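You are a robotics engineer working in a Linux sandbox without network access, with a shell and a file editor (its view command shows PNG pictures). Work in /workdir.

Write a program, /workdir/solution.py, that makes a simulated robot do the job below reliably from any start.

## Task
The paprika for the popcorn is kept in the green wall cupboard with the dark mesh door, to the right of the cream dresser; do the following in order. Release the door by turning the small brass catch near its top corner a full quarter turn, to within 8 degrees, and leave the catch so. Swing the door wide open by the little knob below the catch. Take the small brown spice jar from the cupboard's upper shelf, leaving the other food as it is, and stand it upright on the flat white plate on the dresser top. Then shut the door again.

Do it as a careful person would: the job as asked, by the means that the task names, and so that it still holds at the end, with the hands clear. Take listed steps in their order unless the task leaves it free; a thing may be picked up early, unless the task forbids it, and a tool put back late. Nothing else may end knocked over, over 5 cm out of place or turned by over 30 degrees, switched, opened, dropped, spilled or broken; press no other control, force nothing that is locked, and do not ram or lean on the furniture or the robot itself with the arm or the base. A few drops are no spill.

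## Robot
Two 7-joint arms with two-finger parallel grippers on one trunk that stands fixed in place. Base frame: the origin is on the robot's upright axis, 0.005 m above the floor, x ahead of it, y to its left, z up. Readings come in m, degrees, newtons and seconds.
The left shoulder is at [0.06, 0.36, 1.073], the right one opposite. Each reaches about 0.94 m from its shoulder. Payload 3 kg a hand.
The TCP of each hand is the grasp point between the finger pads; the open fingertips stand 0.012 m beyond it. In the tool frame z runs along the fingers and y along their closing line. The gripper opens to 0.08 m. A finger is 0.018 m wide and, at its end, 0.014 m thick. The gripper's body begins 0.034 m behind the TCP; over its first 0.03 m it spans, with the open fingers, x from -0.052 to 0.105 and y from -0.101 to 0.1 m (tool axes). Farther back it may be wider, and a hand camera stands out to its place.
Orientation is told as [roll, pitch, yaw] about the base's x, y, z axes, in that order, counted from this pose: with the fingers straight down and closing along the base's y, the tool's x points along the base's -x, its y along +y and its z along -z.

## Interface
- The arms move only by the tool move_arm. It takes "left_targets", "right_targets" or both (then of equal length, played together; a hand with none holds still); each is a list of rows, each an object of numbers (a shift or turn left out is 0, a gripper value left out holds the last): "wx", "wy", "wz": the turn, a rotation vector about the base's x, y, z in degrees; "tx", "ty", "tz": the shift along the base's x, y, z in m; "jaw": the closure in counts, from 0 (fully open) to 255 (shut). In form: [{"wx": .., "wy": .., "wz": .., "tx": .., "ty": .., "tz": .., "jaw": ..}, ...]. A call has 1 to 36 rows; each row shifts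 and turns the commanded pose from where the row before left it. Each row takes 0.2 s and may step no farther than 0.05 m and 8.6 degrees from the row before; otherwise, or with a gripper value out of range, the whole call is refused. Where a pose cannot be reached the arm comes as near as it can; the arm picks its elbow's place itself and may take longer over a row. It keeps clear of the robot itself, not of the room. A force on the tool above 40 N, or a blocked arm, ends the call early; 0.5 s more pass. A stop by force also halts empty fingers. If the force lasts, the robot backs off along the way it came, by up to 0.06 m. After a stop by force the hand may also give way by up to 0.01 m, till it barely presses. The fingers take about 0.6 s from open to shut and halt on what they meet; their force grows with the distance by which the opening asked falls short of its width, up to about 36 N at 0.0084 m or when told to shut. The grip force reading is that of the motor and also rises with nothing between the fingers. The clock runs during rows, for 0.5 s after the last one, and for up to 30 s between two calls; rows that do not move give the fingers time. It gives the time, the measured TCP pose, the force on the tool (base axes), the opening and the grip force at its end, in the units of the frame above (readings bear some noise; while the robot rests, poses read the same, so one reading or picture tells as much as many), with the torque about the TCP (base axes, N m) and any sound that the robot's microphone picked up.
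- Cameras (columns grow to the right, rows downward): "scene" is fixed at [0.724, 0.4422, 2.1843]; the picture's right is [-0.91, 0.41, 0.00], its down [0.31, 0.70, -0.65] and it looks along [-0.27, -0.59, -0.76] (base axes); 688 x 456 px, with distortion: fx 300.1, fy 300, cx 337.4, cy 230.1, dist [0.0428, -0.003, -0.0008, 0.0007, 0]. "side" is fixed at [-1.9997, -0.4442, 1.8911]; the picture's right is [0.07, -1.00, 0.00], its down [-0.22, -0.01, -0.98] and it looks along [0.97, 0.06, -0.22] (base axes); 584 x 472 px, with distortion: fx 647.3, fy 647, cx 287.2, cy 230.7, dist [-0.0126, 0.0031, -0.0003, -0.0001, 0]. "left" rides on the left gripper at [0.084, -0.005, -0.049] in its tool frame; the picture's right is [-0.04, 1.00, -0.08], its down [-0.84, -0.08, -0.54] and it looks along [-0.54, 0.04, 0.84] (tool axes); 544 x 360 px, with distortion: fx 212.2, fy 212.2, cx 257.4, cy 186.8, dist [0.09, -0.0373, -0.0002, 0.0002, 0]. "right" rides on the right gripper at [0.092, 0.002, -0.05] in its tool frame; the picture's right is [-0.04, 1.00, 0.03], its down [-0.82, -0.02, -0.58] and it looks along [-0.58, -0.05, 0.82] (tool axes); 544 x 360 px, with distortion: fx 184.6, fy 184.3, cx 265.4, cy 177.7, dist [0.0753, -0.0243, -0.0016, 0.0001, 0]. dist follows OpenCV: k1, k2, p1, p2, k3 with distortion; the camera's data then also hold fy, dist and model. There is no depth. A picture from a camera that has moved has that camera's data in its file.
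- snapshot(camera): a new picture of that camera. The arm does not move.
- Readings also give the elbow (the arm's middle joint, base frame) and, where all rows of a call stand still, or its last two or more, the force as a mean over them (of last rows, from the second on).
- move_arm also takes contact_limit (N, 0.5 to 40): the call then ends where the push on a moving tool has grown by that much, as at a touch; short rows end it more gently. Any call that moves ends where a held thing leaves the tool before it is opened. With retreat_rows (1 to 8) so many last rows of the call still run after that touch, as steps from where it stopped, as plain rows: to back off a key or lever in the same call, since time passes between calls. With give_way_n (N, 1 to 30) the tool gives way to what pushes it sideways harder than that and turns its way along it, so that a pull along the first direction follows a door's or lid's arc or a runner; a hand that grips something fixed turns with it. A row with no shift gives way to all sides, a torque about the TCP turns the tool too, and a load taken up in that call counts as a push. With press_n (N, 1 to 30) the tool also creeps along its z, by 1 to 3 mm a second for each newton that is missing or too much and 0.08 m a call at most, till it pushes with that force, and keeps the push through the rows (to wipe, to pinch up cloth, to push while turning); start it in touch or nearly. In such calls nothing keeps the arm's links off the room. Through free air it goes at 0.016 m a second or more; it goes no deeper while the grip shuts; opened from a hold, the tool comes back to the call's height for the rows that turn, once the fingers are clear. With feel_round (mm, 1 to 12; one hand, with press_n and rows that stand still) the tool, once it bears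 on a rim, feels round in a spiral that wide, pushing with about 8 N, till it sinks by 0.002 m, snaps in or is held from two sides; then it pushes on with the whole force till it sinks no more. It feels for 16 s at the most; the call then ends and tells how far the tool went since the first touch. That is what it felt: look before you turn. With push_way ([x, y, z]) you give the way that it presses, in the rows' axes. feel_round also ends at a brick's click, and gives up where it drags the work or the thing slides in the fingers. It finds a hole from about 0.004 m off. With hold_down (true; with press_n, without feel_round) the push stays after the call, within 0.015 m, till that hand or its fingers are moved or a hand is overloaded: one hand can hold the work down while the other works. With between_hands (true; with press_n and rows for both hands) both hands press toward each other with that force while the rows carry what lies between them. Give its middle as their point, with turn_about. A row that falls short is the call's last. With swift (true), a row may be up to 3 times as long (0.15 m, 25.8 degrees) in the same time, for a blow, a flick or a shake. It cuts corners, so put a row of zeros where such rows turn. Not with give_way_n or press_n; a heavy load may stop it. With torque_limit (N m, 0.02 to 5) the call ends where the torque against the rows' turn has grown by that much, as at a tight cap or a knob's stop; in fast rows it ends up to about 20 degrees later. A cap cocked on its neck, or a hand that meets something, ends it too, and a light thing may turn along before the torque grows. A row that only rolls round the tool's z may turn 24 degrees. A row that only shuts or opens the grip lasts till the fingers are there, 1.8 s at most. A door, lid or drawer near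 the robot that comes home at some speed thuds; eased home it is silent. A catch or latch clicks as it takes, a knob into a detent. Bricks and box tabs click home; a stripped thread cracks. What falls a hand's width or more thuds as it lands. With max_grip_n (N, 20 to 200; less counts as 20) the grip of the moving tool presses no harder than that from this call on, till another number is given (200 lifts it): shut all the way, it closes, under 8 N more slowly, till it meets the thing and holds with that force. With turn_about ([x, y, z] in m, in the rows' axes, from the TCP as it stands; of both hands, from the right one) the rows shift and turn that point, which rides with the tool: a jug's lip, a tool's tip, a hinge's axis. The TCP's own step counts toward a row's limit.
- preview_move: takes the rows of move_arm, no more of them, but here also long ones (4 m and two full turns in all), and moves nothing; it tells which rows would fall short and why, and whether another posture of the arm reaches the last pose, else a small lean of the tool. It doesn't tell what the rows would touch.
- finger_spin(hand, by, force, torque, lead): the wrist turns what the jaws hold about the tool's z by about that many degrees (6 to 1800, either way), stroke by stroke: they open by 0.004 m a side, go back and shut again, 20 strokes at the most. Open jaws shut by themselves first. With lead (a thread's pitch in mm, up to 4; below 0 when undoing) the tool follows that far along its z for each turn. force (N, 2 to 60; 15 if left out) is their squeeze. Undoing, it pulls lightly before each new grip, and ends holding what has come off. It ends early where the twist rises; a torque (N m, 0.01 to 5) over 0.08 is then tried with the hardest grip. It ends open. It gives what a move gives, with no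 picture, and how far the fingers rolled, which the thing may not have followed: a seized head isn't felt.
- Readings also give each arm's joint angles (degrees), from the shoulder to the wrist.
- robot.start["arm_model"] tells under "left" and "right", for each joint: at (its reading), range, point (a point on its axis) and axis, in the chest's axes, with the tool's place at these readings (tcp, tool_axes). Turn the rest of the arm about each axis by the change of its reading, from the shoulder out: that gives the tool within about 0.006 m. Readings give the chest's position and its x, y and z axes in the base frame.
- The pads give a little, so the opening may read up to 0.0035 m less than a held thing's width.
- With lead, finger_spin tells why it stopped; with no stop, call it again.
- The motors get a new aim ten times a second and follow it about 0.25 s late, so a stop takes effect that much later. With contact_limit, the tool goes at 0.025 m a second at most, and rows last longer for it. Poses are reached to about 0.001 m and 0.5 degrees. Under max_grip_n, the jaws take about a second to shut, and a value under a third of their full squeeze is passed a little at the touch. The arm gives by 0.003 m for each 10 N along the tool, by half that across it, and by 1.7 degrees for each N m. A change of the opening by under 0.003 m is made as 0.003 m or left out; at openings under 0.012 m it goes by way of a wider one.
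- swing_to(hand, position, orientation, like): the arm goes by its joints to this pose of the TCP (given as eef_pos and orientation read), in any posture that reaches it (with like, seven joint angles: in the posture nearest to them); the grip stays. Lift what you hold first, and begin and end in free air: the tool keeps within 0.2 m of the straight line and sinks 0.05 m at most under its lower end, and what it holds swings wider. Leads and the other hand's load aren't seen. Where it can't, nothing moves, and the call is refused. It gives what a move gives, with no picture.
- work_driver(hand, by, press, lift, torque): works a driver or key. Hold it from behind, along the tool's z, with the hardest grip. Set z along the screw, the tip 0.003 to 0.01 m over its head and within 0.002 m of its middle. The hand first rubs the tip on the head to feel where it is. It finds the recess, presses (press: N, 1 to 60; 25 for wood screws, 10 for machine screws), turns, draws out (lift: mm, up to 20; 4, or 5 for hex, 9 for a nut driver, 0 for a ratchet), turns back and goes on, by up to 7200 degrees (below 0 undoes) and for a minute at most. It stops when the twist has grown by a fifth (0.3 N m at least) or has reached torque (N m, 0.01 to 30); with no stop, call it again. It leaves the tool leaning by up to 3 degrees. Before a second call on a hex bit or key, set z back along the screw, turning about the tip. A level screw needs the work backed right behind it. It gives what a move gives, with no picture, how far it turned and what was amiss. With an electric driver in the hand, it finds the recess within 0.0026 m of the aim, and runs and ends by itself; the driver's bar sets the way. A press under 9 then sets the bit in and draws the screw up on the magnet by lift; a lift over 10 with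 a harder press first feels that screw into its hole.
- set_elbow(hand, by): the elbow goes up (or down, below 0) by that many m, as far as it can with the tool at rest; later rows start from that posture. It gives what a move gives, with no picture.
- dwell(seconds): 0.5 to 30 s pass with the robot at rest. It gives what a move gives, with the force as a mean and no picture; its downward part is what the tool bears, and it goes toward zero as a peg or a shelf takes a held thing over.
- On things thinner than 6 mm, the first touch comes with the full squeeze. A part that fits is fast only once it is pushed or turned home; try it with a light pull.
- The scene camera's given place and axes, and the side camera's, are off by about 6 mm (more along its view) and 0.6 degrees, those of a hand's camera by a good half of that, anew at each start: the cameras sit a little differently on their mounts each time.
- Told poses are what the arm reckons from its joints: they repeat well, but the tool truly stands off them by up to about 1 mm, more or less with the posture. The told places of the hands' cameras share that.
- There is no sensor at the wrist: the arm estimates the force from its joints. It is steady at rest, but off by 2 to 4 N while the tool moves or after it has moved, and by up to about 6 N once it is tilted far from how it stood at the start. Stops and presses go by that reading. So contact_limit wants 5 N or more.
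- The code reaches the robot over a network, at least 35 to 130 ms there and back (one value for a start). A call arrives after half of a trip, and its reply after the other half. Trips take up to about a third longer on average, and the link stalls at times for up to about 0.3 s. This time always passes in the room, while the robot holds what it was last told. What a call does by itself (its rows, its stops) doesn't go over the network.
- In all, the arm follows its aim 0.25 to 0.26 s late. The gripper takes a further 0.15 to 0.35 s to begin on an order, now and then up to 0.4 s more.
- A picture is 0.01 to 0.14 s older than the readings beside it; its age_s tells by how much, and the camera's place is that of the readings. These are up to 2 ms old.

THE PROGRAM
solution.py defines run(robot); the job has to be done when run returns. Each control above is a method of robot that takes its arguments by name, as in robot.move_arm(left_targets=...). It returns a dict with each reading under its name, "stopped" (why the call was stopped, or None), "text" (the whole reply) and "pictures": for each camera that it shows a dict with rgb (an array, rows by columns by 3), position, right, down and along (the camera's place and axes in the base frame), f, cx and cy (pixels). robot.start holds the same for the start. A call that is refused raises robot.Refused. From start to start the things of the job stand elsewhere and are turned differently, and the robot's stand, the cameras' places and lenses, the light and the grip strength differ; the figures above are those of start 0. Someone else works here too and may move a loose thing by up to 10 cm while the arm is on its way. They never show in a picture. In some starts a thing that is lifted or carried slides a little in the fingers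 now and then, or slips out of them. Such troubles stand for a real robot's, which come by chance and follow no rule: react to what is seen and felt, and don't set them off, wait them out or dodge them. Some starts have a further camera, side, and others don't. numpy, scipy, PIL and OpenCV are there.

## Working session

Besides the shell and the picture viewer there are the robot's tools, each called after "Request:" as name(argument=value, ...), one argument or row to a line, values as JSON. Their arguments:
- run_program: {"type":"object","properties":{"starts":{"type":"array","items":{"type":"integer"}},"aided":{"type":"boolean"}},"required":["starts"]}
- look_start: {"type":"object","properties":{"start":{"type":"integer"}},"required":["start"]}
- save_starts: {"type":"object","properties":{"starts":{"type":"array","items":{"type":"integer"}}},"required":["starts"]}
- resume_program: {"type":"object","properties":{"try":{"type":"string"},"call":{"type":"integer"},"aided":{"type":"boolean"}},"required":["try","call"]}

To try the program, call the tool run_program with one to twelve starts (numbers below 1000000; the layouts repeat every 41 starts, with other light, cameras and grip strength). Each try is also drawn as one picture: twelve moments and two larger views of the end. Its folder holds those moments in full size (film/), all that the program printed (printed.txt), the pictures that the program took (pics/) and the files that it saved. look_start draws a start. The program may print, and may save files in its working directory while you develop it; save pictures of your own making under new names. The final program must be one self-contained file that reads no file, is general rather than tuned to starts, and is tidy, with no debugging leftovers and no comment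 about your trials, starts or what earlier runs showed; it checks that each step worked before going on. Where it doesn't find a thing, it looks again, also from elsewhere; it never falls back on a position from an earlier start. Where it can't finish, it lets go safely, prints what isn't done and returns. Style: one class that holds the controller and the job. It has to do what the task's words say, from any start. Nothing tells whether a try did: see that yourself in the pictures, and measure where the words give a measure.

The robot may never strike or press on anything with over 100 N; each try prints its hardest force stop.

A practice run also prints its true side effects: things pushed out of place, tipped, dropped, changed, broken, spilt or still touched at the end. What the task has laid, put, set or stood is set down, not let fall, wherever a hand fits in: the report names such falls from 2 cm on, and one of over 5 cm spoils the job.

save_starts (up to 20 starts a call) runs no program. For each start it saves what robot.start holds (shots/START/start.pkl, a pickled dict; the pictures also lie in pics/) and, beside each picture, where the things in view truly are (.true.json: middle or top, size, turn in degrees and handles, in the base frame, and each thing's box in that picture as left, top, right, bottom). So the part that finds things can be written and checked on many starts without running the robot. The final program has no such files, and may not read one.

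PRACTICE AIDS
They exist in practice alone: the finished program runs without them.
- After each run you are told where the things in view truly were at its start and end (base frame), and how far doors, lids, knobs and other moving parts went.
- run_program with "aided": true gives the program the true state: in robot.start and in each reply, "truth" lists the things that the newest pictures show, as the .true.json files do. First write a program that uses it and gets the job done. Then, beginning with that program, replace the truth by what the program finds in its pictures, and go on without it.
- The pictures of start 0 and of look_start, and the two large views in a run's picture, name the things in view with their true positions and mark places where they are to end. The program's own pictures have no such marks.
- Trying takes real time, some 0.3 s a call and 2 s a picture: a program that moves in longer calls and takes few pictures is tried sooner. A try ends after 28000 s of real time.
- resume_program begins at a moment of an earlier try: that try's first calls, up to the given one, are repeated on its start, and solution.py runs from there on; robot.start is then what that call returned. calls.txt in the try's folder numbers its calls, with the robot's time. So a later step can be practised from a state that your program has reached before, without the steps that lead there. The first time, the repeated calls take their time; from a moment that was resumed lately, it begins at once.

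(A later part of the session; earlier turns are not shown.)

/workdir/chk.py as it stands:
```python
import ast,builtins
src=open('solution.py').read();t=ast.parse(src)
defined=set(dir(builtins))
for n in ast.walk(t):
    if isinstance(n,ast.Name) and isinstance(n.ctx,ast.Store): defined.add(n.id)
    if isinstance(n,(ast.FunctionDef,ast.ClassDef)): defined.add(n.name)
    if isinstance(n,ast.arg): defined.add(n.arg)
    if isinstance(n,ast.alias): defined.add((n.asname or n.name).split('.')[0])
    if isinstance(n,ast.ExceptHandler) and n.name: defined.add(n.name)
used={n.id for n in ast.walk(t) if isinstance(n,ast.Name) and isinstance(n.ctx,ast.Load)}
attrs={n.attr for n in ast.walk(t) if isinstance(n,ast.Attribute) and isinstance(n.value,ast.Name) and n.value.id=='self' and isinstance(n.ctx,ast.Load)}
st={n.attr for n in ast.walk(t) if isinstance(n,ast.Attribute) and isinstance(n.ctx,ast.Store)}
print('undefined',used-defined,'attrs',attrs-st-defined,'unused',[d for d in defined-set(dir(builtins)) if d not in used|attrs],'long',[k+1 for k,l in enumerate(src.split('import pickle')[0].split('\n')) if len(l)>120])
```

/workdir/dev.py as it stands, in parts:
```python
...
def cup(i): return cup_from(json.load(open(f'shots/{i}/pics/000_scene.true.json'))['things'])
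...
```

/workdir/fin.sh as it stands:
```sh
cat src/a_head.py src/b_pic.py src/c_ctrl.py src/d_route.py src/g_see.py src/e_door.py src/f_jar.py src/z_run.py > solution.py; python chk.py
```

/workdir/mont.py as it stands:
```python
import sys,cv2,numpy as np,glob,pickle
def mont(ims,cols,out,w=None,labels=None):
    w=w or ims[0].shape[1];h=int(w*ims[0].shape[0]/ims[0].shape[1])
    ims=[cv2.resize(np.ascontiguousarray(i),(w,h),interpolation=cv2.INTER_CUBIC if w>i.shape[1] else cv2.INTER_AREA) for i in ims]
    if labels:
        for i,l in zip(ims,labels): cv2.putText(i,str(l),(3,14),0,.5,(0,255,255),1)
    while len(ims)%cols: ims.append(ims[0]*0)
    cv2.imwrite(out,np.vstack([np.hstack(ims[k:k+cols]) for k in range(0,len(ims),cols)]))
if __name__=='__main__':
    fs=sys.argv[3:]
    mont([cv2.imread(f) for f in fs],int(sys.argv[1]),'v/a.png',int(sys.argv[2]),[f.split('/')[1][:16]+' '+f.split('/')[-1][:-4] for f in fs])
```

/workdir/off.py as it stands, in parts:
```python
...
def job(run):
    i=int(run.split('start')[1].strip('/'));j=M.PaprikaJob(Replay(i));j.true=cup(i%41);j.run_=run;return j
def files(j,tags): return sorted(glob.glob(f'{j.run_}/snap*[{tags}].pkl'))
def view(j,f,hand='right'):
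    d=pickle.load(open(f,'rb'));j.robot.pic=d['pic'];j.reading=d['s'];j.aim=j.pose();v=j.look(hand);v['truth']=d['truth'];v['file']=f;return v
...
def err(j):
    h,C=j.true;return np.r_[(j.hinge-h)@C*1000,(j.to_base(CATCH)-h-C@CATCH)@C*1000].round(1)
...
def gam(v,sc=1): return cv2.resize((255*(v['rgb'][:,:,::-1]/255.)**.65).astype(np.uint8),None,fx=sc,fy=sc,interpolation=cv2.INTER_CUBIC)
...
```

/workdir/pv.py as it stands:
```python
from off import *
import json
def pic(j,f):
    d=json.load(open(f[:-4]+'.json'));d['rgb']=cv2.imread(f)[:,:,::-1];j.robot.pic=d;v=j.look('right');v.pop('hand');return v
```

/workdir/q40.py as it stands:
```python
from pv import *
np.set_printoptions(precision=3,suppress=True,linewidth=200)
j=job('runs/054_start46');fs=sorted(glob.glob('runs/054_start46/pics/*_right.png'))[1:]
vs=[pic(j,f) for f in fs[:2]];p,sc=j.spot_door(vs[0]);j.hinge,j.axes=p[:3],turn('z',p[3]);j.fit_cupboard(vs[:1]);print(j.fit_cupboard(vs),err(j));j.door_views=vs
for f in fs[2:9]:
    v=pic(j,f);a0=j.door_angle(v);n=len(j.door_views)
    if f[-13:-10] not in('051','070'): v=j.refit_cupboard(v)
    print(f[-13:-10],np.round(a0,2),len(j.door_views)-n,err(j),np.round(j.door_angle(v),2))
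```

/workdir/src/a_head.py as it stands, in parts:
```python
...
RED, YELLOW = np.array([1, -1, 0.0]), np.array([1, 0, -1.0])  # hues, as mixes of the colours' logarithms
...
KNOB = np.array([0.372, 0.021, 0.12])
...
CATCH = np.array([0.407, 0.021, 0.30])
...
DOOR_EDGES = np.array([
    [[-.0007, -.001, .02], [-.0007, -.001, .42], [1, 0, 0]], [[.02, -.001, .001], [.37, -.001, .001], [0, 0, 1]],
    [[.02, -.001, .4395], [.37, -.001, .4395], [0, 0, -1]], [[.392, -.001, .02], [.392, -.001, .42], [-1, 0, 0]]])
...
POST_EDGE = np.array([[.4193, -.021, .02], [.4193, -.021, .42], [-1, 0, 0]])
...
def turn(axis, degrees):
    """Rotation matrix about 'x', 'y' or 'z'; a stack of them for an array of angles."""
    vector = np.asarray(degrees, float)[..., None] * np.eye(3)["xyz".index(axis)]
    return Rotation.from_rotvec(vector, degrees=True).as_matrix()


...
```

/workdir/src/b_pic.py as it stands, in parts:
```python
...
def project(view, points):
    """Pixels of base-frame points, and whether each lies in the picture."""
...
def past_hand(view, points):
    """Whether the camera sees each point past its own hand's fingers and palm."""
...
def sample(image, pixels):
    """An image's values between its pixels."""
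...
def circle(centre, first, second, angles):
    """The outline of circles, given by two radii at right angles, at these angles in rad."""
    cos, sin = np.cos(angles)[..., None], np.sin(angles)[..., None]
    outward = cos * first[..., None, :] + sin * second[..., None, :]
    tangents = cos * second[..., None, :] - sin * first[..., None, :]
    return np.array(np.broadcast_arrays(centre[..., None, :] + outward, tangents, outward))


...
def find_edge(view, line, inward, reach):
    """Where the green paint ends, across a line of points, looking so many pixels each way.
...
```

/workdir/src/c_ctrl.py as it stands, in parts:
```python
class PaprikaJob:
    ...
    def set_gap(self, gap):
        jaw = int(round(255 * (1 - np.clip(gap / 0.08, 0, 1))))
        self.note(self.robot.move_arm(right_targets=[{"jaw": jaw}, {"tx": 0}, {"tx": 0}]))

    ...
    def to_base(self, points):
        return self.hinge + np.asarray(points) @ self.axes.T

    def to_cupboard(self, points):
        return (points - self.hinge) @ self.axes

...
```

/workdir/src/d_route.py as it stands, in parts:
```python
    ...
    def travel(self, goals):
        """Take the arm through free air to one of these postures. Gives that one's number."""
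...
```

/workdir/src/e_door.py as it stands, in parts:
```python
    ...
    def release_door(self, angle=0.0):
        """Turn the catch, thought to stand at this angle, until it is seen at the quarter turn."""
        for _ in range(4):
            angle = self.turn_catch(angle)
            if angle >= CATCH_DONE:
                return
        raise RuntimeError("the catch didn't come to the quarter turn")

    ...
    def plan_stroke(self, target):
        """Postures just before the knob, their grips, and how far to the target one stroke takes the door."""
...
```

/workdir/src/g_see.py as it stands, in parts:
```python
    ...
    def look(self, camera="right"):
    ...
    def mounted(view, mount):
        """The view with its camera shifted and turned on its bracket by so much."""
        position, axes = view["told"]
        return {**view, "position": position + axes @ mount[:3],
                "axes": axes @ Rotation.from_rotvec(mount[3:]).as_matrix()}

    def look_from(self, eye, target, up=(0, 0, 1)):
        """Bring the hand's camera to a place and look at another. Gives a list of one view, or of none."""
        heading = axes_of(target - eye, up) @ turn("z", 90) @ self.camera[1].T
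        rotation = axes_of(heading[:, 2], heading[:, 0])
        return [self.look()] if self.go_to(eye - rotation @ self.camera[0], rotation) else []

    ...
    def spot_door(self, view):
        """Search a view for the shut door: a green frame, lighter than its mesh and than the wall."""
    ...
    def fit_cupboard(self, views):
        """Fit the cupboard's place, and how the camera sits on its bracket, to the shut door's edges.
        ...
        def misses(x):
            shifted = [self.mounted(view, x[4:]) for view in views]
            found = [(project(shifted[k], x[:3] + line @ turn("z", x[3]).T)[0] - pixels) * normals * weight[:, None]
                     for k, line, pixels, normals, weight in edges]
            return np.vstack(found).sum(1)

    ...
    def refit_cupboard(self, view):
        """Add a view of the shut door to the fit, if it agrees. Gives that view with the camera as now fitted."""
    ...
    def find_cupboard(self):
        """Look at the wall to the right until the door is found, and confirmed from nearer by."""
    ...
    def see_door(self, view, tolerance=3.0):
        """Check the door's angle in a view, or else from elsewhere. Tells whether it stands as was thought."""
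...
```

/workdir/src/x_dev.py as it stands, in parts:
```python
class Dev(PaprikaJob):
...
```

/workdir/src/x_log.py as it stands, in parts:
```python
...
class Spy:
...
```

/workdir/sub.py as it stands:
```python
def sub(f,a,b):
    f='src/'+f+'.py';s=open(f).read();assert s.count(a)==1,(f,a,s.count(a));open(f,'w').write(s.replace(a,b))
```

```bash
cd /workdir && export OMP_NUM_THREADS=1 OPENBLAS_NUM_THREADS=1 && sh fin.sh && python q40.py && cat > q41.py <<'E'
from pv import *
from mont import mont
np.set_printoptions(precision=3,suppress=True,linewidth=200)
j=job('runs/054_start46');fs=sorted(glob.glob('runs/054_start46/pics/*_right.png'))[1:]
print(j.true)
vs=[pic(j,f) for f in fs[:2]];p,sc=j.spot_door(vs[0]);j.hinge,j.axes=p[:3],turn('z',p[3]);j.fit_cupboard(vs[:1]);print(j.fit_cupboard(vs),err(j),j.mount*1000);j.door_views=vs
allv=[pic(j,f) for f in fs[:6]]
for v in allv[2:5]:
    j.refit_cupboard(v);print(err(j),j.mount*1000,len(j.door_views))
ims=[]
for v in allv:
    v=j.mounted(v,j.mount);im=gam(v,2)
    eye=j.to_cupboard(v['position']);post=np.cross(DOOR_EDGES[3,0]-eye,POST_EDGE[0]-eye)[2]>0
    print(eye,post)
    for s,e,inw in (*DOOR_EDGES[:3],POST_EDGE if post else DOOR_EDGES[3]):
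        if (eye-s)@inw>0:
            line=j.to_base(np.linspace(s,e,40));px,n,w=find_edge(v,line,j.axes@inw,3);m,seen=project(v,line)
            for a,b,ww,ss in zip(px,m,w,seen):
                if ss: cv2.circle(im,tuple(np.round(b*2+.5).astype(int).tolist()),2,(0,0,255) if ww>.5 else (255,255,0),-1)
    for pt in (KNOB,CATCH):
        m,ss=project(v,j.to_base(pt))
        if ss: cv2.drawMarker(im,tuple(np.round(m*2+.5).astype(int).tolist()),(255,0,255))
    ims.append(im)
mont(ims,2,'v/a.png',800,[f[-13:-10] for f in fs[:6]])
E
python q41.py
```

```text
undefined set() attrs set() unused ['run', '_', '__init__'] long []
0.9858156028368794 [-3.5  2.  -4.3 -3.4 -0.8 -4.3]
016 [0.2  0.54] 1 [-5.9  1.  -5.6 -5.8 -1.4 -5.6] [0.8  0.36]
023 [0.2  0.79] 1 [-5.7 -0.  -5.6 -5.6 -1.9 -5.6] [0.2  0.79]
038 [3.2  0.18] 1 [ -2.7   1.4 -10.3  -2.6  -0.3 -10.3] [5.9  0.15]
051 [2.9  0.91] 0 [ -2.7   1.4 -10.3  -2.6  -0.3 -10.3] [2.9  0.91]
062 [11.    0.23] 1 [-3.1  1.4 -9.7 -3.  -0.7 -9.7] [9.2  0.17]
070 [2.9  0.91] 0 [-3.1  1.4 -9.7 -3.  -0.7 -9.7] [2.9  0.91]
080 [6.2  0.12] 1 [-2.9  1.5 -9.7 -2.8 -0.8 -9.7] [6.2  0.16]
(array([ 0.302, -0.807,  1.191]), array([[ 0.998, -0.065,  0.   ],
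       [ 0.065,  0.998,  0.   ],
       [ 0.   ,  0.   ,  1.   ]]))
0.9858156028368794 [-3.5  2.  -4.3 -3.4 -0.8 -4.3] [ 0.829 -0.615 -0.554 -0.894  7.369 -1.563]
[-5.9  1.  -5.6 -5.8 -1.4 -5.6] [ 3.791  1.271  0.466  0.111  6.443 -2.046] 3
[-5.7 -0.  -5.6 -5.6 -1.9 -5.6] [ 5.395  1.37   1.524  0.506  2.947 -3.024] 4
[ -2.7   1.4 -10.3  -2.6  -0.3 -10.3] [ 2.632  4.949  2.877  0.229  0.709 -3.587] 5
[0.186 0.453 0.254] True
[0.12  0.278 0.38 ] True
[0.313 0.124 0.307] True
[0.408 0.123 0.4  ] True
[0.382 0.144 0.107] True
[0.196 0.546 0.25 ] True
```

View /workdir/v/a.png

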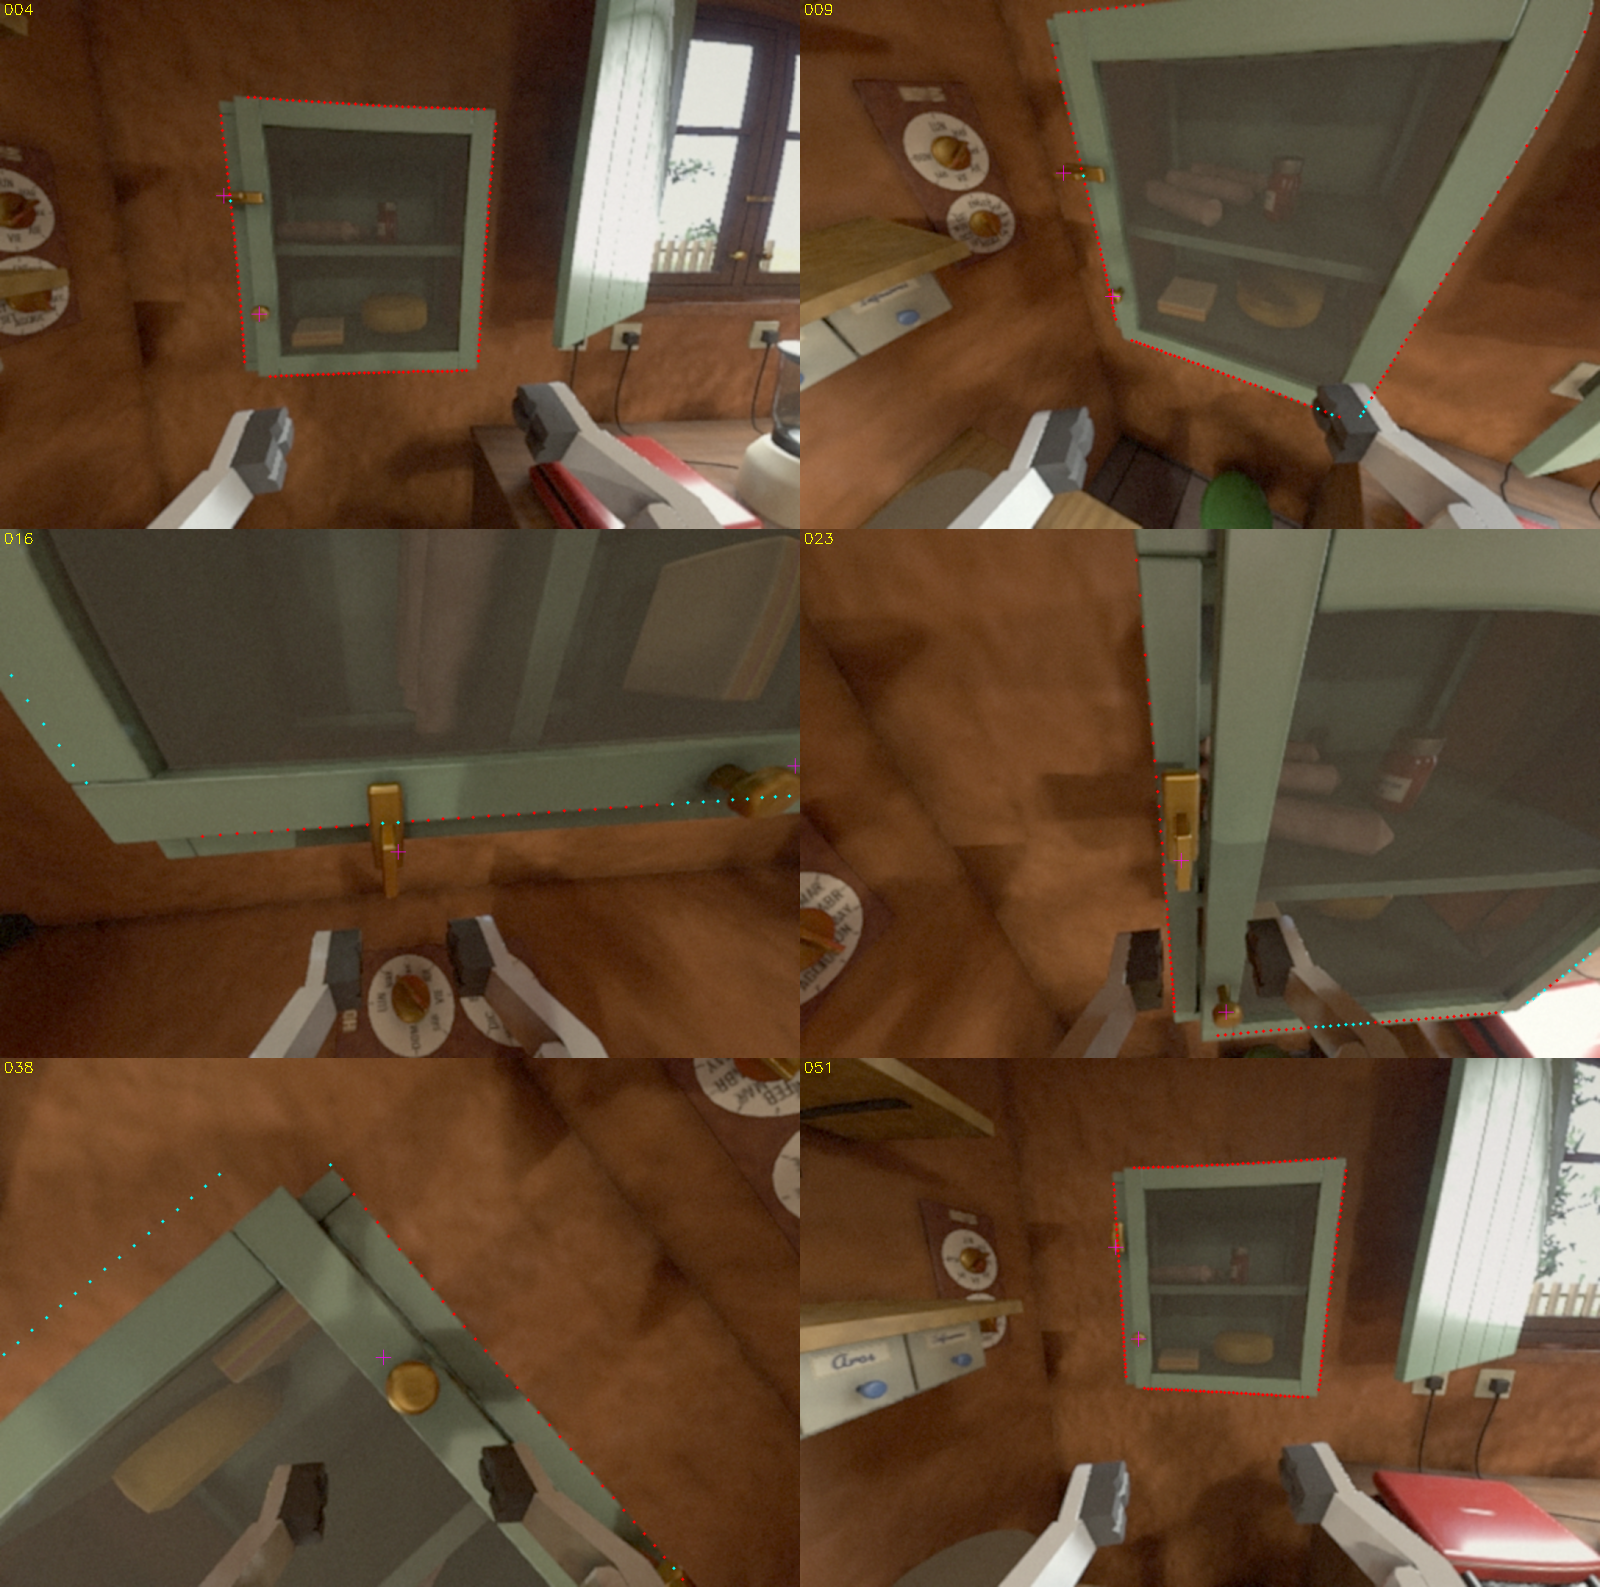

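```bash
cd /workdir && export OMP_NUM_THREADS=1 OPENBLAS_NUM_THREADS=1 && cp -r src src_bak9 && python - <<'E'
from sub import sub
sub('b_pic','''    Gives the pixels found, the line's normals there, and each point's weight.
''','''    A wide search goes by hue alone, which shadows don't change. Gives the pixels found, the
    line's normals there, each point's weight and whether it is in view.
''')
sub('b_pic','''    profile = np.mean([sample(view["rgb"], across + k * along[:, None]) for k in range(-3, 4)], 0) @ [-0.5, 1, 0]
''','''    image, mix = (view["log"], -50 * RED) if reach > 3 else (view["rgb"], [-0.5, 1, 0])
    profile = np.mean([sample(image, across + k * along[:, None]) for k in range(-3, 4)], 0) @ mix
''')
sub('b_pic','''    seen &= past_hand(view, line) & (best > 4) & (best < len(offsets) - 5)
    return pixels + offsets[best, None] * normals, normals, seen * np.clip(slope.max(1) / 0.3, 0, 1)''','''    seen &= past_hand(view, line)
    weight = (seen & (best > 4) & (best < len(offsets) - 5)) * np.clip(slope.max(1) / 0.3, 0, 1)
    return pixels + offsets[best, None] * normals, normals, weight, seen''')
sub('g_see','''        Gives the share of the edges' points that agree with the fit.''','''        Gives the share of the edges' points in the last view that agree with the fit.''')
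sub('g_see','''for k, line, pixels, normals, weight in edges]''','''for k, line, pixels, normals, weight, _ in edges]''')
sub('g_see','''        used = np.concatenate([edge[-1] for edge in edges]) > 0.5
        return np.sum(used & (np.abs(misses(fit)) < 1)) / max(used.sum(), 100)
''','''        weights, judged = np.hstack([(weight, seen * (k == len(views) - 1)) for k, *_, weight, seen in edges])
        return judged @ ((weights > 0.5) & (np.abs(misses(fit)) < 1.5)) / max(judged.sum(), 20)
''')
E
sh fin.sh; cat > q42.py <<'E'
from pv import *
np.set_printoptions(precision=2,suppress=True,linewidth=200)
for run in sorted(glob.glob('runs/0[3-5]*')):
    j=job(run)
    fs=files(j,'V')
    if len(fs)<2: continue
    more=files(j,'C')+files(j,'A')[:1]
    vs=[view(j,f) for f in fs];p,sc=j.spot_door(vs[0]);j.hinge,j.axes=p[:3],turn('z',p[3]);sh=[j.fit_cupboard(vs[:1]),j.fit_cupboard(vs)];es=[err(j)[3:]]
    for f in more:
        vs.append(view(j,f));sh.append(j.fit_cupboard(vs));es.append(err(j)[3:])
    print(run[5:],np.array(sh),*es)
E
python q42.py; sed -i 's/px,n,w=find/px,n,w,_=find/' q41.py; python q41.py
```

```text
undefined set() attrs set() unused ['_', 'run', '__init__'] long []
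030_start101 [0.99 0.97 0.96 1.   1.  ] [1.1 0.7 1. ] [1.3 0.8 0.5] [1.4 0.6 0.2] [1.  0.1 0.3]
030_start129 [1.   0.98 0.98 0.86 0.94] [-0.2 -0.8 -2. ] [ 1.4 -0.2 -0.4] [ 1.8 -1.1 -0.9] [ 1.4 -1.2 -1.3]
030_start130 [0.98 0.99 0.92 0.97 1.  ] [-0.9 -4.7  0.7] [ 0.6 -4.6  3. ] [ 0.9 -4.4  2.6] [-0.  -3.2  0.1]
030_start87 [0.99 0.99 0.98 0.97 1.  ] [ 0.5 -0.9 -0.9] [ 1.4 -0.6  0.1] [ 1.4 -0.7 -0. ] [ 1.  -0.7 -0.2]
030_start90 [1.   0.97 0.96 0.98 1.  ] [5.  0.7 5. ] [ 0.8 -0.2  0.9] [0.8 0.5 0.6] [0.4 0.8 0.2]
030_start97 [1.   0.97 0.98 0.97 0.97] [1.7 0.5 2.7] [0.2 0.3 0.3] [0.4 0.1 0.1] [ 0.1  0.2 -0.2]
030_start99 [1.   0.97 0.95 1.   0.93] [-0.6 -0.  -0.6] [ 0.   0.2 -0.1] [ 0.2 -0.2 -0.4] [ 0.  -0.1 -0.4]
031_start130 [0.98 0.97 0.93 0.92 0.94] [-0.8 -0.5  1.3] [-0.9 -0.7  1.8] [-0.9 -0.8  1.9] [-0.7  0.2  0.6]
031_start131 [0.99 0.98 0.93 0.97 0.98] [-0.3  0.3 -1.3] [0.6 0.4 0.2] [0.6 0.4 0.2] [ 0.7 -0.1  0.6]
031_start134 [0.99 0.99 0.98 1.   1.  ] [ 0.3 -0.5  1.1] [ 0.3 -0.7 -0.6] [ 0.3 -0.7 -0.7] [ 0.  -1.  -0.2]
031_start137 [1.   0.98 0.98 0.9  0.84] [ 2.6  1.3 -1.6] [ 0.4  1.  -0.8] [ 0.2  1.1 -0.9] [ 0.3 -0.6 -0.2]
(array([ 0.302, -0.807,  1.191]), array([[ 0.998, -0.065,  0.   ],
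       [ 0.065,  0.998,  0.   ],
       [ 0.   ,  0.   ,  1.   ]]))
0.9230769230769231 [-3.4  2.1 -4.3 -3.3 -0.7 -4.3] [ 0.787 -0.577 -0.552 -0.866  7.363 -1.659]
[ 1.5  2.1 -1.2  1.6  0.2 -1.2] [-3.141 -4.135 -1.336 -1.496  5.114 -3.115] 3
[ 2.   2.4 -1.5  2.1  0.3 -1.5] [-2.388 -3.409 -0.86  -0.311  2.562 -3.795] 4
[ 1.3  2.3 -0.   1.5 -0.3 -0. ] [-1.812 -4.283 -1.23   0.331  3.282 -3.105] 5
[0.185 0.455 0.254] True
[0.12  0.278 0.38 ] True
[0.298 0.122 0.301] True
[0.408 0.121 0.399] True
[0.381 0.148 0.087] True
[0.195 0.548 0.249] TrueTraceback (most recent call last):
  File "/workdir/q42.py", line 4, in <module>
    j=job(run)
  File "/workdir/off.py", line 8, in job
    i=int(run.split('start')[1].strip('/'));j=M.PaprikaJob(Replay(i));j.true=cup(i%41);j.run_=run;return j
                                                                             ~~~^^^^^^
  File "/workdir/dev.py", line 9, in cup
    def cup(i): return cup_from(json.load(open(f'shots/{i}/pics/000_scene.true.json'))['things'])
                                          ~~~~^^^^^^^^^^^^^^^^^^^^^^^^^^^^^^^^^^^^^^^
FileNotFoundError: [Errno 2] No such file or directory: 'shots/22/pics/000_scene.true.json'
```

```bash
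cd /workdir && ls shots | sort -n | tr '\n' ' '; cat src/f_jar.py
```

```text
0 1 2 3 4 5 6 7 8 9 10 11 12 13 14 15 16 17 18 19 20 21 22 23 24 25 26 27 28 29 30 31 32 33 34 35 36 37 38 39 40 
    # ---------------------------------------------------------------- taking the jar

    def plan_grasp(self, askew, offset, shy, high, like):
        """The postures with most room that hold the jar with this leeway, near a given posture if there is one."""
        radius, height = self.jar[2:]

        def terms(q):
            position, rotation = tool_poses(q)
            position, rotation = self.to_cupboard(position), self.axes.T @ rotation
            ahead = unit(np.cross(UP, rotation[:, :, 1]))[:, :2]
            to_jar = self.jar[:2] - position[:, :2]
            short, aside = (to_jar * ahead).sum(1), (to_jar * rotation[:, :2, 1]).sum(1)
            steep, roll = -rotation[:, 2, 2], rotation[:, 2, 1]
            level = position[:, 2] - 0.003 * steep - SHELF_TOP
            cost = crowding(self.distances(q), 0.024) + self.strain(q) + 0.0015 * short / shy
            cost += 0.02 * (steep - 0.4) ** 2 + 0.01 * roll ** 2 + 4 * (level - 0.55 * height) ** 2
            return np.c_[cost, short, shy - short, offset - aside, offset + aside, 0.05 * (askew - roll),
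                         0.05 * (askew + roll), level - 0.4 * height, high * height - level]

        yaw, pitch = self.rng.uniform([-70, -10], [50, 45], (600, 2)).T
        rotations = self.axes @ turn("z", yaw) @ turn("x", pitch) @ axes_of([0, -1, 0], [0, 0, 1])
        middle = self.to_base(np.r_[self.jar[:2], SHELF_TOP + 0.7 * height])
        q = self.postures(middle - 0.01 * rotations[:, :, 2], rotations, 4)[0] if like is None else like[None]
        q = q[(np.abs(q[:, None, :3] - self.dead_ends).max(2) > 1).all(1)]
        q = q[np.argsort(-self.clearance(q))]
        grasps = []
        while len(q) and len(grasps) < 10:
            change, cost = least(lambda changes: terms(q[0] + changes), 7, 1.0)
            grasps.append((cost, q[0] + change))
            q = q[np.abs(q - q[0]).max(1) > 0.6]
        grasps.sort(key=lambda grasp: grasp[0] + 0.002 * sweep(grasp[1] - self.joints()))
        return [q for cost, q in grasps if np.isfinite(cost)]

    def way_out(self, q):
        """Postures that draw the hand out of the cupboard, each step into the most room, by rows alone."""
        def from_jar(q):
            points, radii = self.bulk(q)
            return cylinder_distance(self.to_cupboard(points), self.jar) - radii

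        def terms(changes):
            q = way[-1] + changes @ free
            position, rotation = tool_poses(q)
            step = (position - before[0]) @ self.axes
            tilt = ((rotation[:, 2] - upright) ** 2).sum(1)
            cost = crowding(self.distances(q), 0.05) + self.strain(q) + 0.03 * tilt
            cost += 0.25 * (changes ** 2).sum(1) + 4 * (step ** 2).sum(1)
            rules = [] if self.jar is None else [from_jar(q) - beside]
            return np.column_stack([cost - 0.15 * step[:, 1], step[:, 1] - 0.006, *rules])

        way, upright = [q], tool_poses(q)[1][0, 2]
        beside = None if self.jar is None else np.minimum(from_jar(q), 0.015) - 0.001
        while len(way) < 60:
            before = tool_poses(way[-1])
            if self.to_cupboard(before[0])[0, 1] > 0.05:
                break
            free = np.linalg.svd(jacobian(*arm_frames(way[-1]))[0])[2][:6]
            change, _ = least(terms, 6, 0.08)
            way.append(self.solve(way[-1], *tool_poses(way[-1] + change @ free), 5)[0][0])
        return np.array(way)

    def plan_way_in(self, like=None):
        """Postures from before the cupboard to the grasp. The hand is set askew only where it must be."""
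        best, most = None, -0.001
        for *leeway, enough in GRASPS:
            for q in self.plan_grasp(*leeway, like)[:3]:
                if self.clearance(q)[0] > most + 0.001:
                    way = self.way_out(q)[::-1]
                    if self.clearance(way).min() > most + 0.001:
                        best, most = way, self.clearance(way).min()
                if most > enough:
                    return best
        raise RuntimeError("the arm can't reach the jar without touching the cupboard")

    def thread(self, way):
        """Creep along a narrow way of postures, step by step where it is tight. Tells whether it got through.

        The elbow is set right where it strays, and no step is made that would bring the real posture too near.
        """
        room, first = self.clearance(way), 0
        while first < len(way) - 1:
            end = first + (4 if room[first:first + 4].min() > 0.015 else 2)
            poses = list(zip(*tool_poses(way[first + 1:end])))
            needed = min(0.002, room[first:end].min() - 0.002)
            if not (self.set_elbow_like(way[first], needed) and self.row_room(poses) >= needed
                    and self.play(poses, 0.02, contact_limit=12)):
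                return False
            first = end - 1
        return True

    def hold(self, foot, axis):
        """Note how the jar sits in the hand, by its foot and axis in the tool frame."""
        radius, height = self.jar_size
        ring = turn("z", np.arange(0, 360, 45))[:, :, 0] * (radius - 0.006)
        rims = np.vstack([ring + [0, 0, 0.007], ring + [0, 0, height - 0.007]])
        core = np.linspace([0, 0, radius, radius], [0, 0, height - radius, radius], 3)
        self.load = np.vstack([np.c_[rims, np.full(len(rims), 0.007)], core])
        self.load[:, :3] = foot + self.load[:, :3] @ axes_of(axis, [0, 1, 0]).T
        self.held = foot, axis

    def let_go(self):
        self.set_gap(0.08)
        self.held, self.load = None, np.zeros((0, 4))

    def holding(self):
        return self.gap() > 1.4 * self.jar_size[0]

    def back_out(self):
        for _ in range(10):
            if self.held is not None and not self.holding():
                self.let_go()
            if self.thread(self.way_out(self.joints())):
                return
        raise RuntimeError("the hand is held up in the cupboard")

    def join(self, way):
        """Get onto a way: straight across where there is room, else at its outer end. Gives its rest, or None."""
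        ahead = min(sweep(way - self.joints()).argmin() + 1, len(way) - 1)
        link = np.linspace(self.joints(), way[ahead], int(sweep(way[ahead] - self.joints()) / 0.04) + 2)
        if len(link) < 6 and self.clearance(link[1:]).min() > 0.8 * self.clearance(way).min():
            return np.vstack([link[:-1], way[ahead:]])
        self.back_out()
        try:
            self.travel(way[:1])
        except RuntimeError:
            self.dead_ends = np.vstack([self.dead_ends, way[-1, :3]])
            return None
        return way

    def reach_jar(self):
        """Bring the open fingers round the jar, looking three times on the way. Tells whether they got there."""
        self.grasp = None
        for distance in (1.0, 0.08, 0.04, 0.0):
            way = self.join(self.plan_way_in(self.grasp))
            if way is None:
                return False
            self.grasp, (positions, _) = way[-1], tool_poses(way)
            count = np.sum(np.linalg.norm(positions - positions[-1], axis=1) >= distance)
            if not self.thread(way[:max(count, 1)]) or distance and not self.see_jar():
                return False
        return True

    def take_jar(self):
        """One go at the jar. Tells whether the hand is out of the cupboard with it."""
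        self.let_go()
        self.survey_shelf()
        if self.reach_jar():
            self.grip_jar()
        self.back_out()
        if self.held is None:
            return False
        foot, axis = self.held
        squared = unit(np.clip(axis, [-1, -PAD_SKEW, -1], [1, PAD_SKEW, 1]))
        self.hold(foot + (foot @ axis) * (squared - axis), squared)
        return True

    def grip_jar(self):
        """Shut the fingers, and lift the jar if it is between them."""
        position, rotation = self.pose()
        foot, axis = (self.jar_foot() - position) @ rotation, rotation[2]
        ahead = unit(np.cross(axis, [0, 1, 0]))
        self.jar_size = self.jar[2:]
        self.set_gap(0)
        if self.holding():
            self.hold((foot @ ahead) * ahead + (foot @ axis) * axis, axis)
            self.jar = None
            self.lift_jar()
        else:
            self.let_go()

    def lift_jar(self):
        """Raise the jar clear of the shelf, by less where the arm has little room."""
        poses = [(self.aim[0] + up * UP, self.aim[1]) for up in (0, 0.002, 0.005, 0.01, 0.015)]
        room = self.trace(self.joints()[None], poses, [{"working": True}] * len(poses), -1)[0][:, 0]
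        self.play([poses[max(1, np.sum(room > min(0.7 * room[0], 0.012)) - 1)]], contact_limit=12)

    def put_back(self):
        """Stand the jar on the shelf again, by the way that it came."""
        position, rotation = tool_poses(self.grasp)
        way = self.way_out(self.solve(self.grasp, position + 0.012 * UP, rotation, 5)[0][0])[::-1]
        self.travel(way[:1])
        if self.thread(way):
            self.lower_jar(self.hinge[2] + SHELF_TOP)
            self.let_go()
        self.back_out()

    # ---------------------------------------------------------------- standing it on the plate

    def over(self, spot, heading, height):
        """The tool's pose that holds the jar upright with its foot so high over a spot."""
        rotation = self.axes @ turn("z", heading) @ axes_of(self.held[1], UP).T
        return spot + height * UP - rotation @ self.held[0], rotation

    def carry_to(self, spot):
        """Carry the jar, about upright and by a short way, to over a spot. Gives the hand's heading there."""
        headings = self.rng.uniform(-50, 90, 600)
        q, which = self.postures(*self.over(spot, headings, 0.09), 6)
        poses = [self.over(spot, headings[which], height) for height in (0.09, 0.05, 0.02)]
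        room = self.trace(q, poses, [{"working": True}] * len(poses))[0][-1]
        best = np.argsort(sweep(q - self.joints()) - 40 * np.minimum(room, 0.025) - 5 * np.minimum(room, 0.04))[:40]
        best = best[room[best] > 0.008]
        return headings[which[best[self.travel(q[best])]]]

    def see_held_jar(self):
        """Note how far the jar has slid in the fingers. Its swing counts by how far the lid stands above them."""
        (old_foot, old_axis), (foot, axis, match) = self.held, self.fit_held_jar(self.look())
        if match > 0.35:
            slid = old_foot + (foot @ axis - old_foot @ old_axis) * old_axis
            trust = np.clip(30 * (self.jar_size[1] + foot @ axis - 0.012), 0, 0.5)
            self.hold(slid + trust * (foot - slid), unit(old_axis + trust * (axis - old_axis)))

    def lower_jar(self, level):
        """Lower the jar slowly until it is borne, about at this level. Tells whether it is."""
        for limit in (5, 6, 8):
            position, rotation = self.pose()
            touched = not self.shift((level - 0.015 - (position + rotation @ self.held[0])[2]) * UP, 0.001,
                                     contact_limit=limit)
            position, rotation = self.pose()
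            if touched and (position + rotation @ self.held[0])[2] < level + 0.01:
                break
        return touched

    def stand_jar(self):
        """Stand the jar on the plate, following the plate if that is moved. Tells whether it stands there."""
        def still_there():
            seen = self.find_plate()
            if not self.holding() or seen is None or np.linalg.norm(seen - plate) > 0.03:
                return False
            plate[:] = (plate + seen) / 2
            return True

        for _ in range(5):
            plate = self.find_plate()
            if not self.holding():
                return False
            if plate is None:
                self.carry_to(self.to_base(np.mean(PLATE_RANGE, 0)[:3] + 0.1 * UP))
                continue
            heading = self.carry_to(plate)
            if not still_there():
                continue
            self.see_held_jar()
            self.play([self.over(plate, heading, 0.05)], 0.015)
            self.play([self.over(plate, heading, 0.03)], 0.01, contact_limit=8)
            if still_there() and self.lower_jar(plate[2]) and still_there():
                self.leave_jar(plate)
                return True
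            self.play([self.over(plate, heading, 0.09)], 0.015)
        raise RuntimeError("the plate wasn't found at rest")

    def leave_jar(self, plate):
        """Let go, see that the jar stands upright on the plate, and take the hand up and away from it."""
        self.let_go()
        self.shift(-0.07 * self.aim[1][:, 2] + 0.03 * UP, 0.01)
        low, high = self.to_cupboard(plate) + np.array([[-0.04, -0.04, 0], [0.04, 0.04, self.jar_size[1]]])
        self.room = np.vstack([ROOM_BOXES, [[low, high]]])
        for _ in range(3):
            if self.spot_jar([self.look()], low[:2] - 0.01, high[:2] + 0.01, low[2]) is not None:
                self.go_to(self.aim[0] + 0.1 * UP, self.aim[1])
                self.room[-1, :, :2] += [[-0.06], [0.06]]
                return
            self.go_to(self.aim[0] - 0.04 * self.aim[1][:, 2], self.aim[1])
        raise RuntimeError("the jar was set down but isn't seen upright on the plate")

    def move_jar(self):
        for _ in range(6):
            if self.take_jar() and self.stand_jar():
                return
        raise RuntimeError("the jar couldn't be taken")

    # ---------------------------------------------------------------- the job

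    def shut_door(self):
        if self.food is not None:
            self.back_out()
        if self.held is not None and self.holding():
            self.put_back()
        if self.held is not None and self.holding():
            raise RuntimeError("the hand still holds the jar")
        self.let_go()
        self.food = self.jar = None
        self.swing_door(0, 0.8)

    def withdraw(self):
        """See that the catch stands as it was left, and take the hand well clear."""
        for view in self.look_from(*self.to_base(CATCH_VIEW)):
            angle, match = self.catch_angle(view)
            if match > 0.6 and angle < CATCH_DONE:
                self.release_door(angle)
        self.go_to(self.aim[0] + self.axes @ [-0.08, 0.1, 0], self.aim[1])

    def attempt(self, name, step):
        try:
            step()
        except (RuntimeError, self.robot.Refused) as trouble:
            print(f"Not done: {name} ({trouble}).")
            return False
        return True

    def run(self):
        opening = [("find the cupboard", self.find_cupboard), ("turn the catch", self.release_door),
                   ("open the door", lambda: self.swing_door(DOOR_WIDE, 5))]
        if all(self.attempt(*step) for step in opening):
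            self.attempt("stand the jar on the plate", self.move_jar)
        else:
            print("Not done: the steps after that one.")
        if self.hinge is not None and self.attempt("shut the door", self.shut_door):
            self.attempt("end with the catch turned and the hand clear", self.withdraw)
```

```bash
cd /workdir && for i in $(seq 0 40); do [ -f shots/$i/pics/000_scene.true.json ] || echo -n "$i "; done; echo; ls shots/22 shots/22/*; cat lay.py | head -30
```

```text
22 29 30 
shots/22/start.pkl

shots/22:
pics
start.pkl

shots/22/pics:
000_left.json
000_left.png
000_right.json
000_right.png
000_scene.json
000_scene.png
000_side.json
000_side.png
from off import *
import json,os
np.set_printoptions(precision=3,suppress=True,linewidth=200)
def shelf(i):
    h,C=cup(i);T=sum([json.load(open(f))['things'] for f in glob.glob(f'shots/{i}/pics/*.true.json')],[])
    for f in glob.glob(f'runs/01[4578]_start{i}/snap0*[SV].pkl'): T+=pickle.load(open(f,'rb'))['truth'] or []
    jar=next(t for t in T if t['name']=='spice jar');S={}
    for t in T:
        if t['name']=='dry salami': S[tuple(np.round(t['centre'],2))]=t
    yaw=np.degrees(np.arctan2(C[1,0],C[0,0]));taken=np.zeros(SHELF_GRID.shape[:2],bool)
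    for t in S.values():
        c=((t['centre']-h)@C)[:2];a=np.radians(t['yaw']-yaw);u=np.array([np.cos(a),np.sin(a)]);d=SHELF_GRID-c;L=max(t['size'])/2-.015
        taken|=np.linalg.norm(d-np.clip(d@u,-L,L)[...,None]*u,axis=2)<.005
    r=jar['size'][0]/2
    return np.r_[((jar['centre']-h)@C)[:2],r,3.7*r],ndimage.distance_transform_edt(~taken)*SHELF_CELL,len(S)
if not os.path.exists('lay.pkl'): pickle.dump([shelf(i) for i in range(20)],open('lay.pkl','wb'))
LAY=pickle.load(open('lay.pkl','rb'))
def setup(i,k=None):
    j=job(f'start{i}');j.hinge,j.axes=j.true;j.door=105;j.jar,j.food,_=LAY[i if k is None else k];return j
if __name__=='__main__':
    for i in range(20): j=setup(i);print(i,j.jar,LAY[i][2],j.to_cupboard(SHOULDER),np.linalg.norm(j.to_cupboard(SHOULDER)[:2]-j.jar[:2]).round(3))
```

```bash
cd /workdir && export OMP_NUM_THREADS=1 OPENBLAS_NUM_THREADS=1 && python - <<'E'
from sub import sub
sub('a_head','''DOOR_VIEW = np.array([[.12, .28, .38], [.24, 0, .18]])
''','''DOOR_VIEW = np.array([[.12, .28, .38], [.24, 0, .18]])
ROLLED_VIEW = np.array([[.22, .27, .26], [.28, 0, .22]])
''')
sub('g_see','''        """Look at the wall to the right until the door is found, and confirmed from nearer by."""
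''','''        """Look at the wall to the right until the door is found, and confirmed from nearer by.

        A view with the hand rolled on its side tells the cupboard's place from the camera's own offset.
        """
''')
sub('g_see','''                if self.fit_cupboard(self.door_views) > 0.6:
                    return
''','''                if self.fit_cupboard(self.door_views) > 0.6:
                    for view in self.look_from(*self.to_base(ROLLED_VIEW), -self.axes[:, 0]):
                        self.refit_cupboard(view)
                    return
''')
sub('g_see','''view]) > 0.75:''','''view]) > 0.7:''')
E
cat src/x_t7.py src/x_t8.py src/x_t9.py | head -60; python - <<'E'
s=open('/workdir/off.py').read().replace("j.true=cup(i%41);","j.true=cup(i%41 if i%41 not in(22,29,30) else 0);");open('/workdir/off.py','w').write(s)
E
```

```text
def run(robot):
    import json
    sp=Spy(robot);sp.start=pickle.load(open('/workdir/shots/18/start.pkl','rb'));j=PaprikaJob(sp);j.reading=robot.start;j.aim=j.pose()
    t={x['name']:x for x in json.load(open('/workdir/shots/18/pics/000_scene.true.json'))['things']};h=np.array(t['meat safe door']['pivot']);v=np.array(t['meat safe catch']['pivot'])-h
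    j.hinge,j.axes=h,turn('z',np.degrees(np.arctan2(v[1],v[0])-np.arctan2(-0.0205,0.407)));j.door=104.2
    p0,R0=j.pose();X,Y,Z=j.axes.T
    j.shift(0.008*X,0.004)
    home=p0-0.012*X-0.035*Y
    j.play([(p0+0.008*X-0.035*Y,R0),(home,R0)],0.005)
    for yaw,roll in ((0,0),(10,0),(-10,0),(-20,0),(0,12),(0,-12),(0,22),(10,12),(-12,12)):
        R1=turn('z',yaw)@R0@turn('z',roll);h=home+max(yaw,0)*0.0015*X
        j.play([(h,R1)],0.005,3)
        j.shift(-0.028*X,0.0008,contact_limit=5)
        p,R=j.pose();print('PROBE',yaw,roll,'n',-X@R,'h',j.to_cupboard(p)[0].round(4),bool(j.reading['stopped']),j.force())
        j.play([(h,R1),(home+.004*X,R0)],0.005,3)
    j.play([(p0+0.008*X-0.035*Y,R0),(p0+0.008*X,R0)],0.005);j.set_gap(0.0);j.play([(p0+0.008*X+0.06*Y,R0)],0.005)
    for d in (0.06,0.1,0.115,0.13):
        j.play([(p0+0.008*X+d*Y,R0)],0.005)
        j.shift(-0.05*Z,0.001,contact_limit=5);P,r=j.bulk(j.joints());L=j.to_cupboard(P[0]);D=box_distance(L,CASE_BOXES[5:6])-r;print('SHELF',d,D.min(),L[D.argmin()],j.to_cupboard(j.pose()[0]),bool(j.reading['stopped']),j.force())
        j.play([(p0+0.008*X+d*Y,R0)],0.005)
    print(' '*2500)
def resumed(robot,i):
    import json
    sp=Spy(robot);sp.start=pickle.load(open(f'/workdir/shots/{i}/start.pkl','rb'));j=Dev(sp);j.reading=robot.start;j.aim=j.pose()
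    t={x['name']:x for x in json.load(open(f'/workdir/shots/{i}/pics/000_scene.true.json'))['things']};h=np.array(t['meat safe door']['pivot']);v=np.array(t['meat safe catch']['pivot'])-h
    j.hinge,j.axes=h,turn('z',np.degrees(np.arctan2(v[1],v[0])-np.arctan2(-0.0205,0.407)));j.door=104.5;return j
def run(robot):
    j=resumed(robot,5);p0,R0=j.pose();ahead=unit(R0[:,2]*[1,1,0])
    def jar():
        j.robot.snapshot(camera='right');t=j.robot.truth['spice jar'];return np.array(t['centre']),t['tilt']
    c,_=jar()
    for short in(0.016,0.021,0.025,0.028,0.031):
        j.play([(np.r_[c[:2],p0[2]-0.008]-short*ahead,R0)],0.005);j.set_gap(0.055)
        j.set_gap(0,20);g=j.gap();j.shift(-0.012*ahead,0.003);g2=j.gap();j.set_gap(0.06);c1,tilt=jar()
        print('PINCH',short,g,g2,(c1-c)@ahead,(c1-c)@R0[:,1],tilt);c=c1
    print(' '*2500)
def run(robot):
    L=pickle.load(open('/workdir/runs/023_start10/log.pkl','rb'))
    row=next(k for n,k,r in L if r['right_eef_pos']==[0.3328,-0.9451,1.4818])['right_targets'][0];sp=Spy(robot)
    for i in range(14):
        r=sp.move_arm(right_targets=[{a:b/5 for a,b in row.items()},{'tx':0},{'tx':0},{'tx':0}])
        if np.linalg.norm(r['right_wrist_force'])>18: break
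    sp.snapshot(camera='right');sp.snapshot(camera='scene');print(sp.truth['spice jar']);print(' '*2500)
```

```bash
cd /workdir && cat > src/x_t12.py <<'E'
def run(robot):
    j=Dev(Spy(robot));j.find_cupboard();j.release_door();j.set_gap(0.055);q,g,e=j.plan_stroke(105);j.travel(q);print(j.see_door(j.refit_cupboard(j.look())));print(' '*2500)
E
cat src/a_head.py src/b_pic.py src/c_ctrl.py src/d_route.py src/g_see.py src/e_door.py src/f_jar.py src/x_log.py src/x_dev.py src/x_t12.py > solution.py
```

```text
(no output)
```

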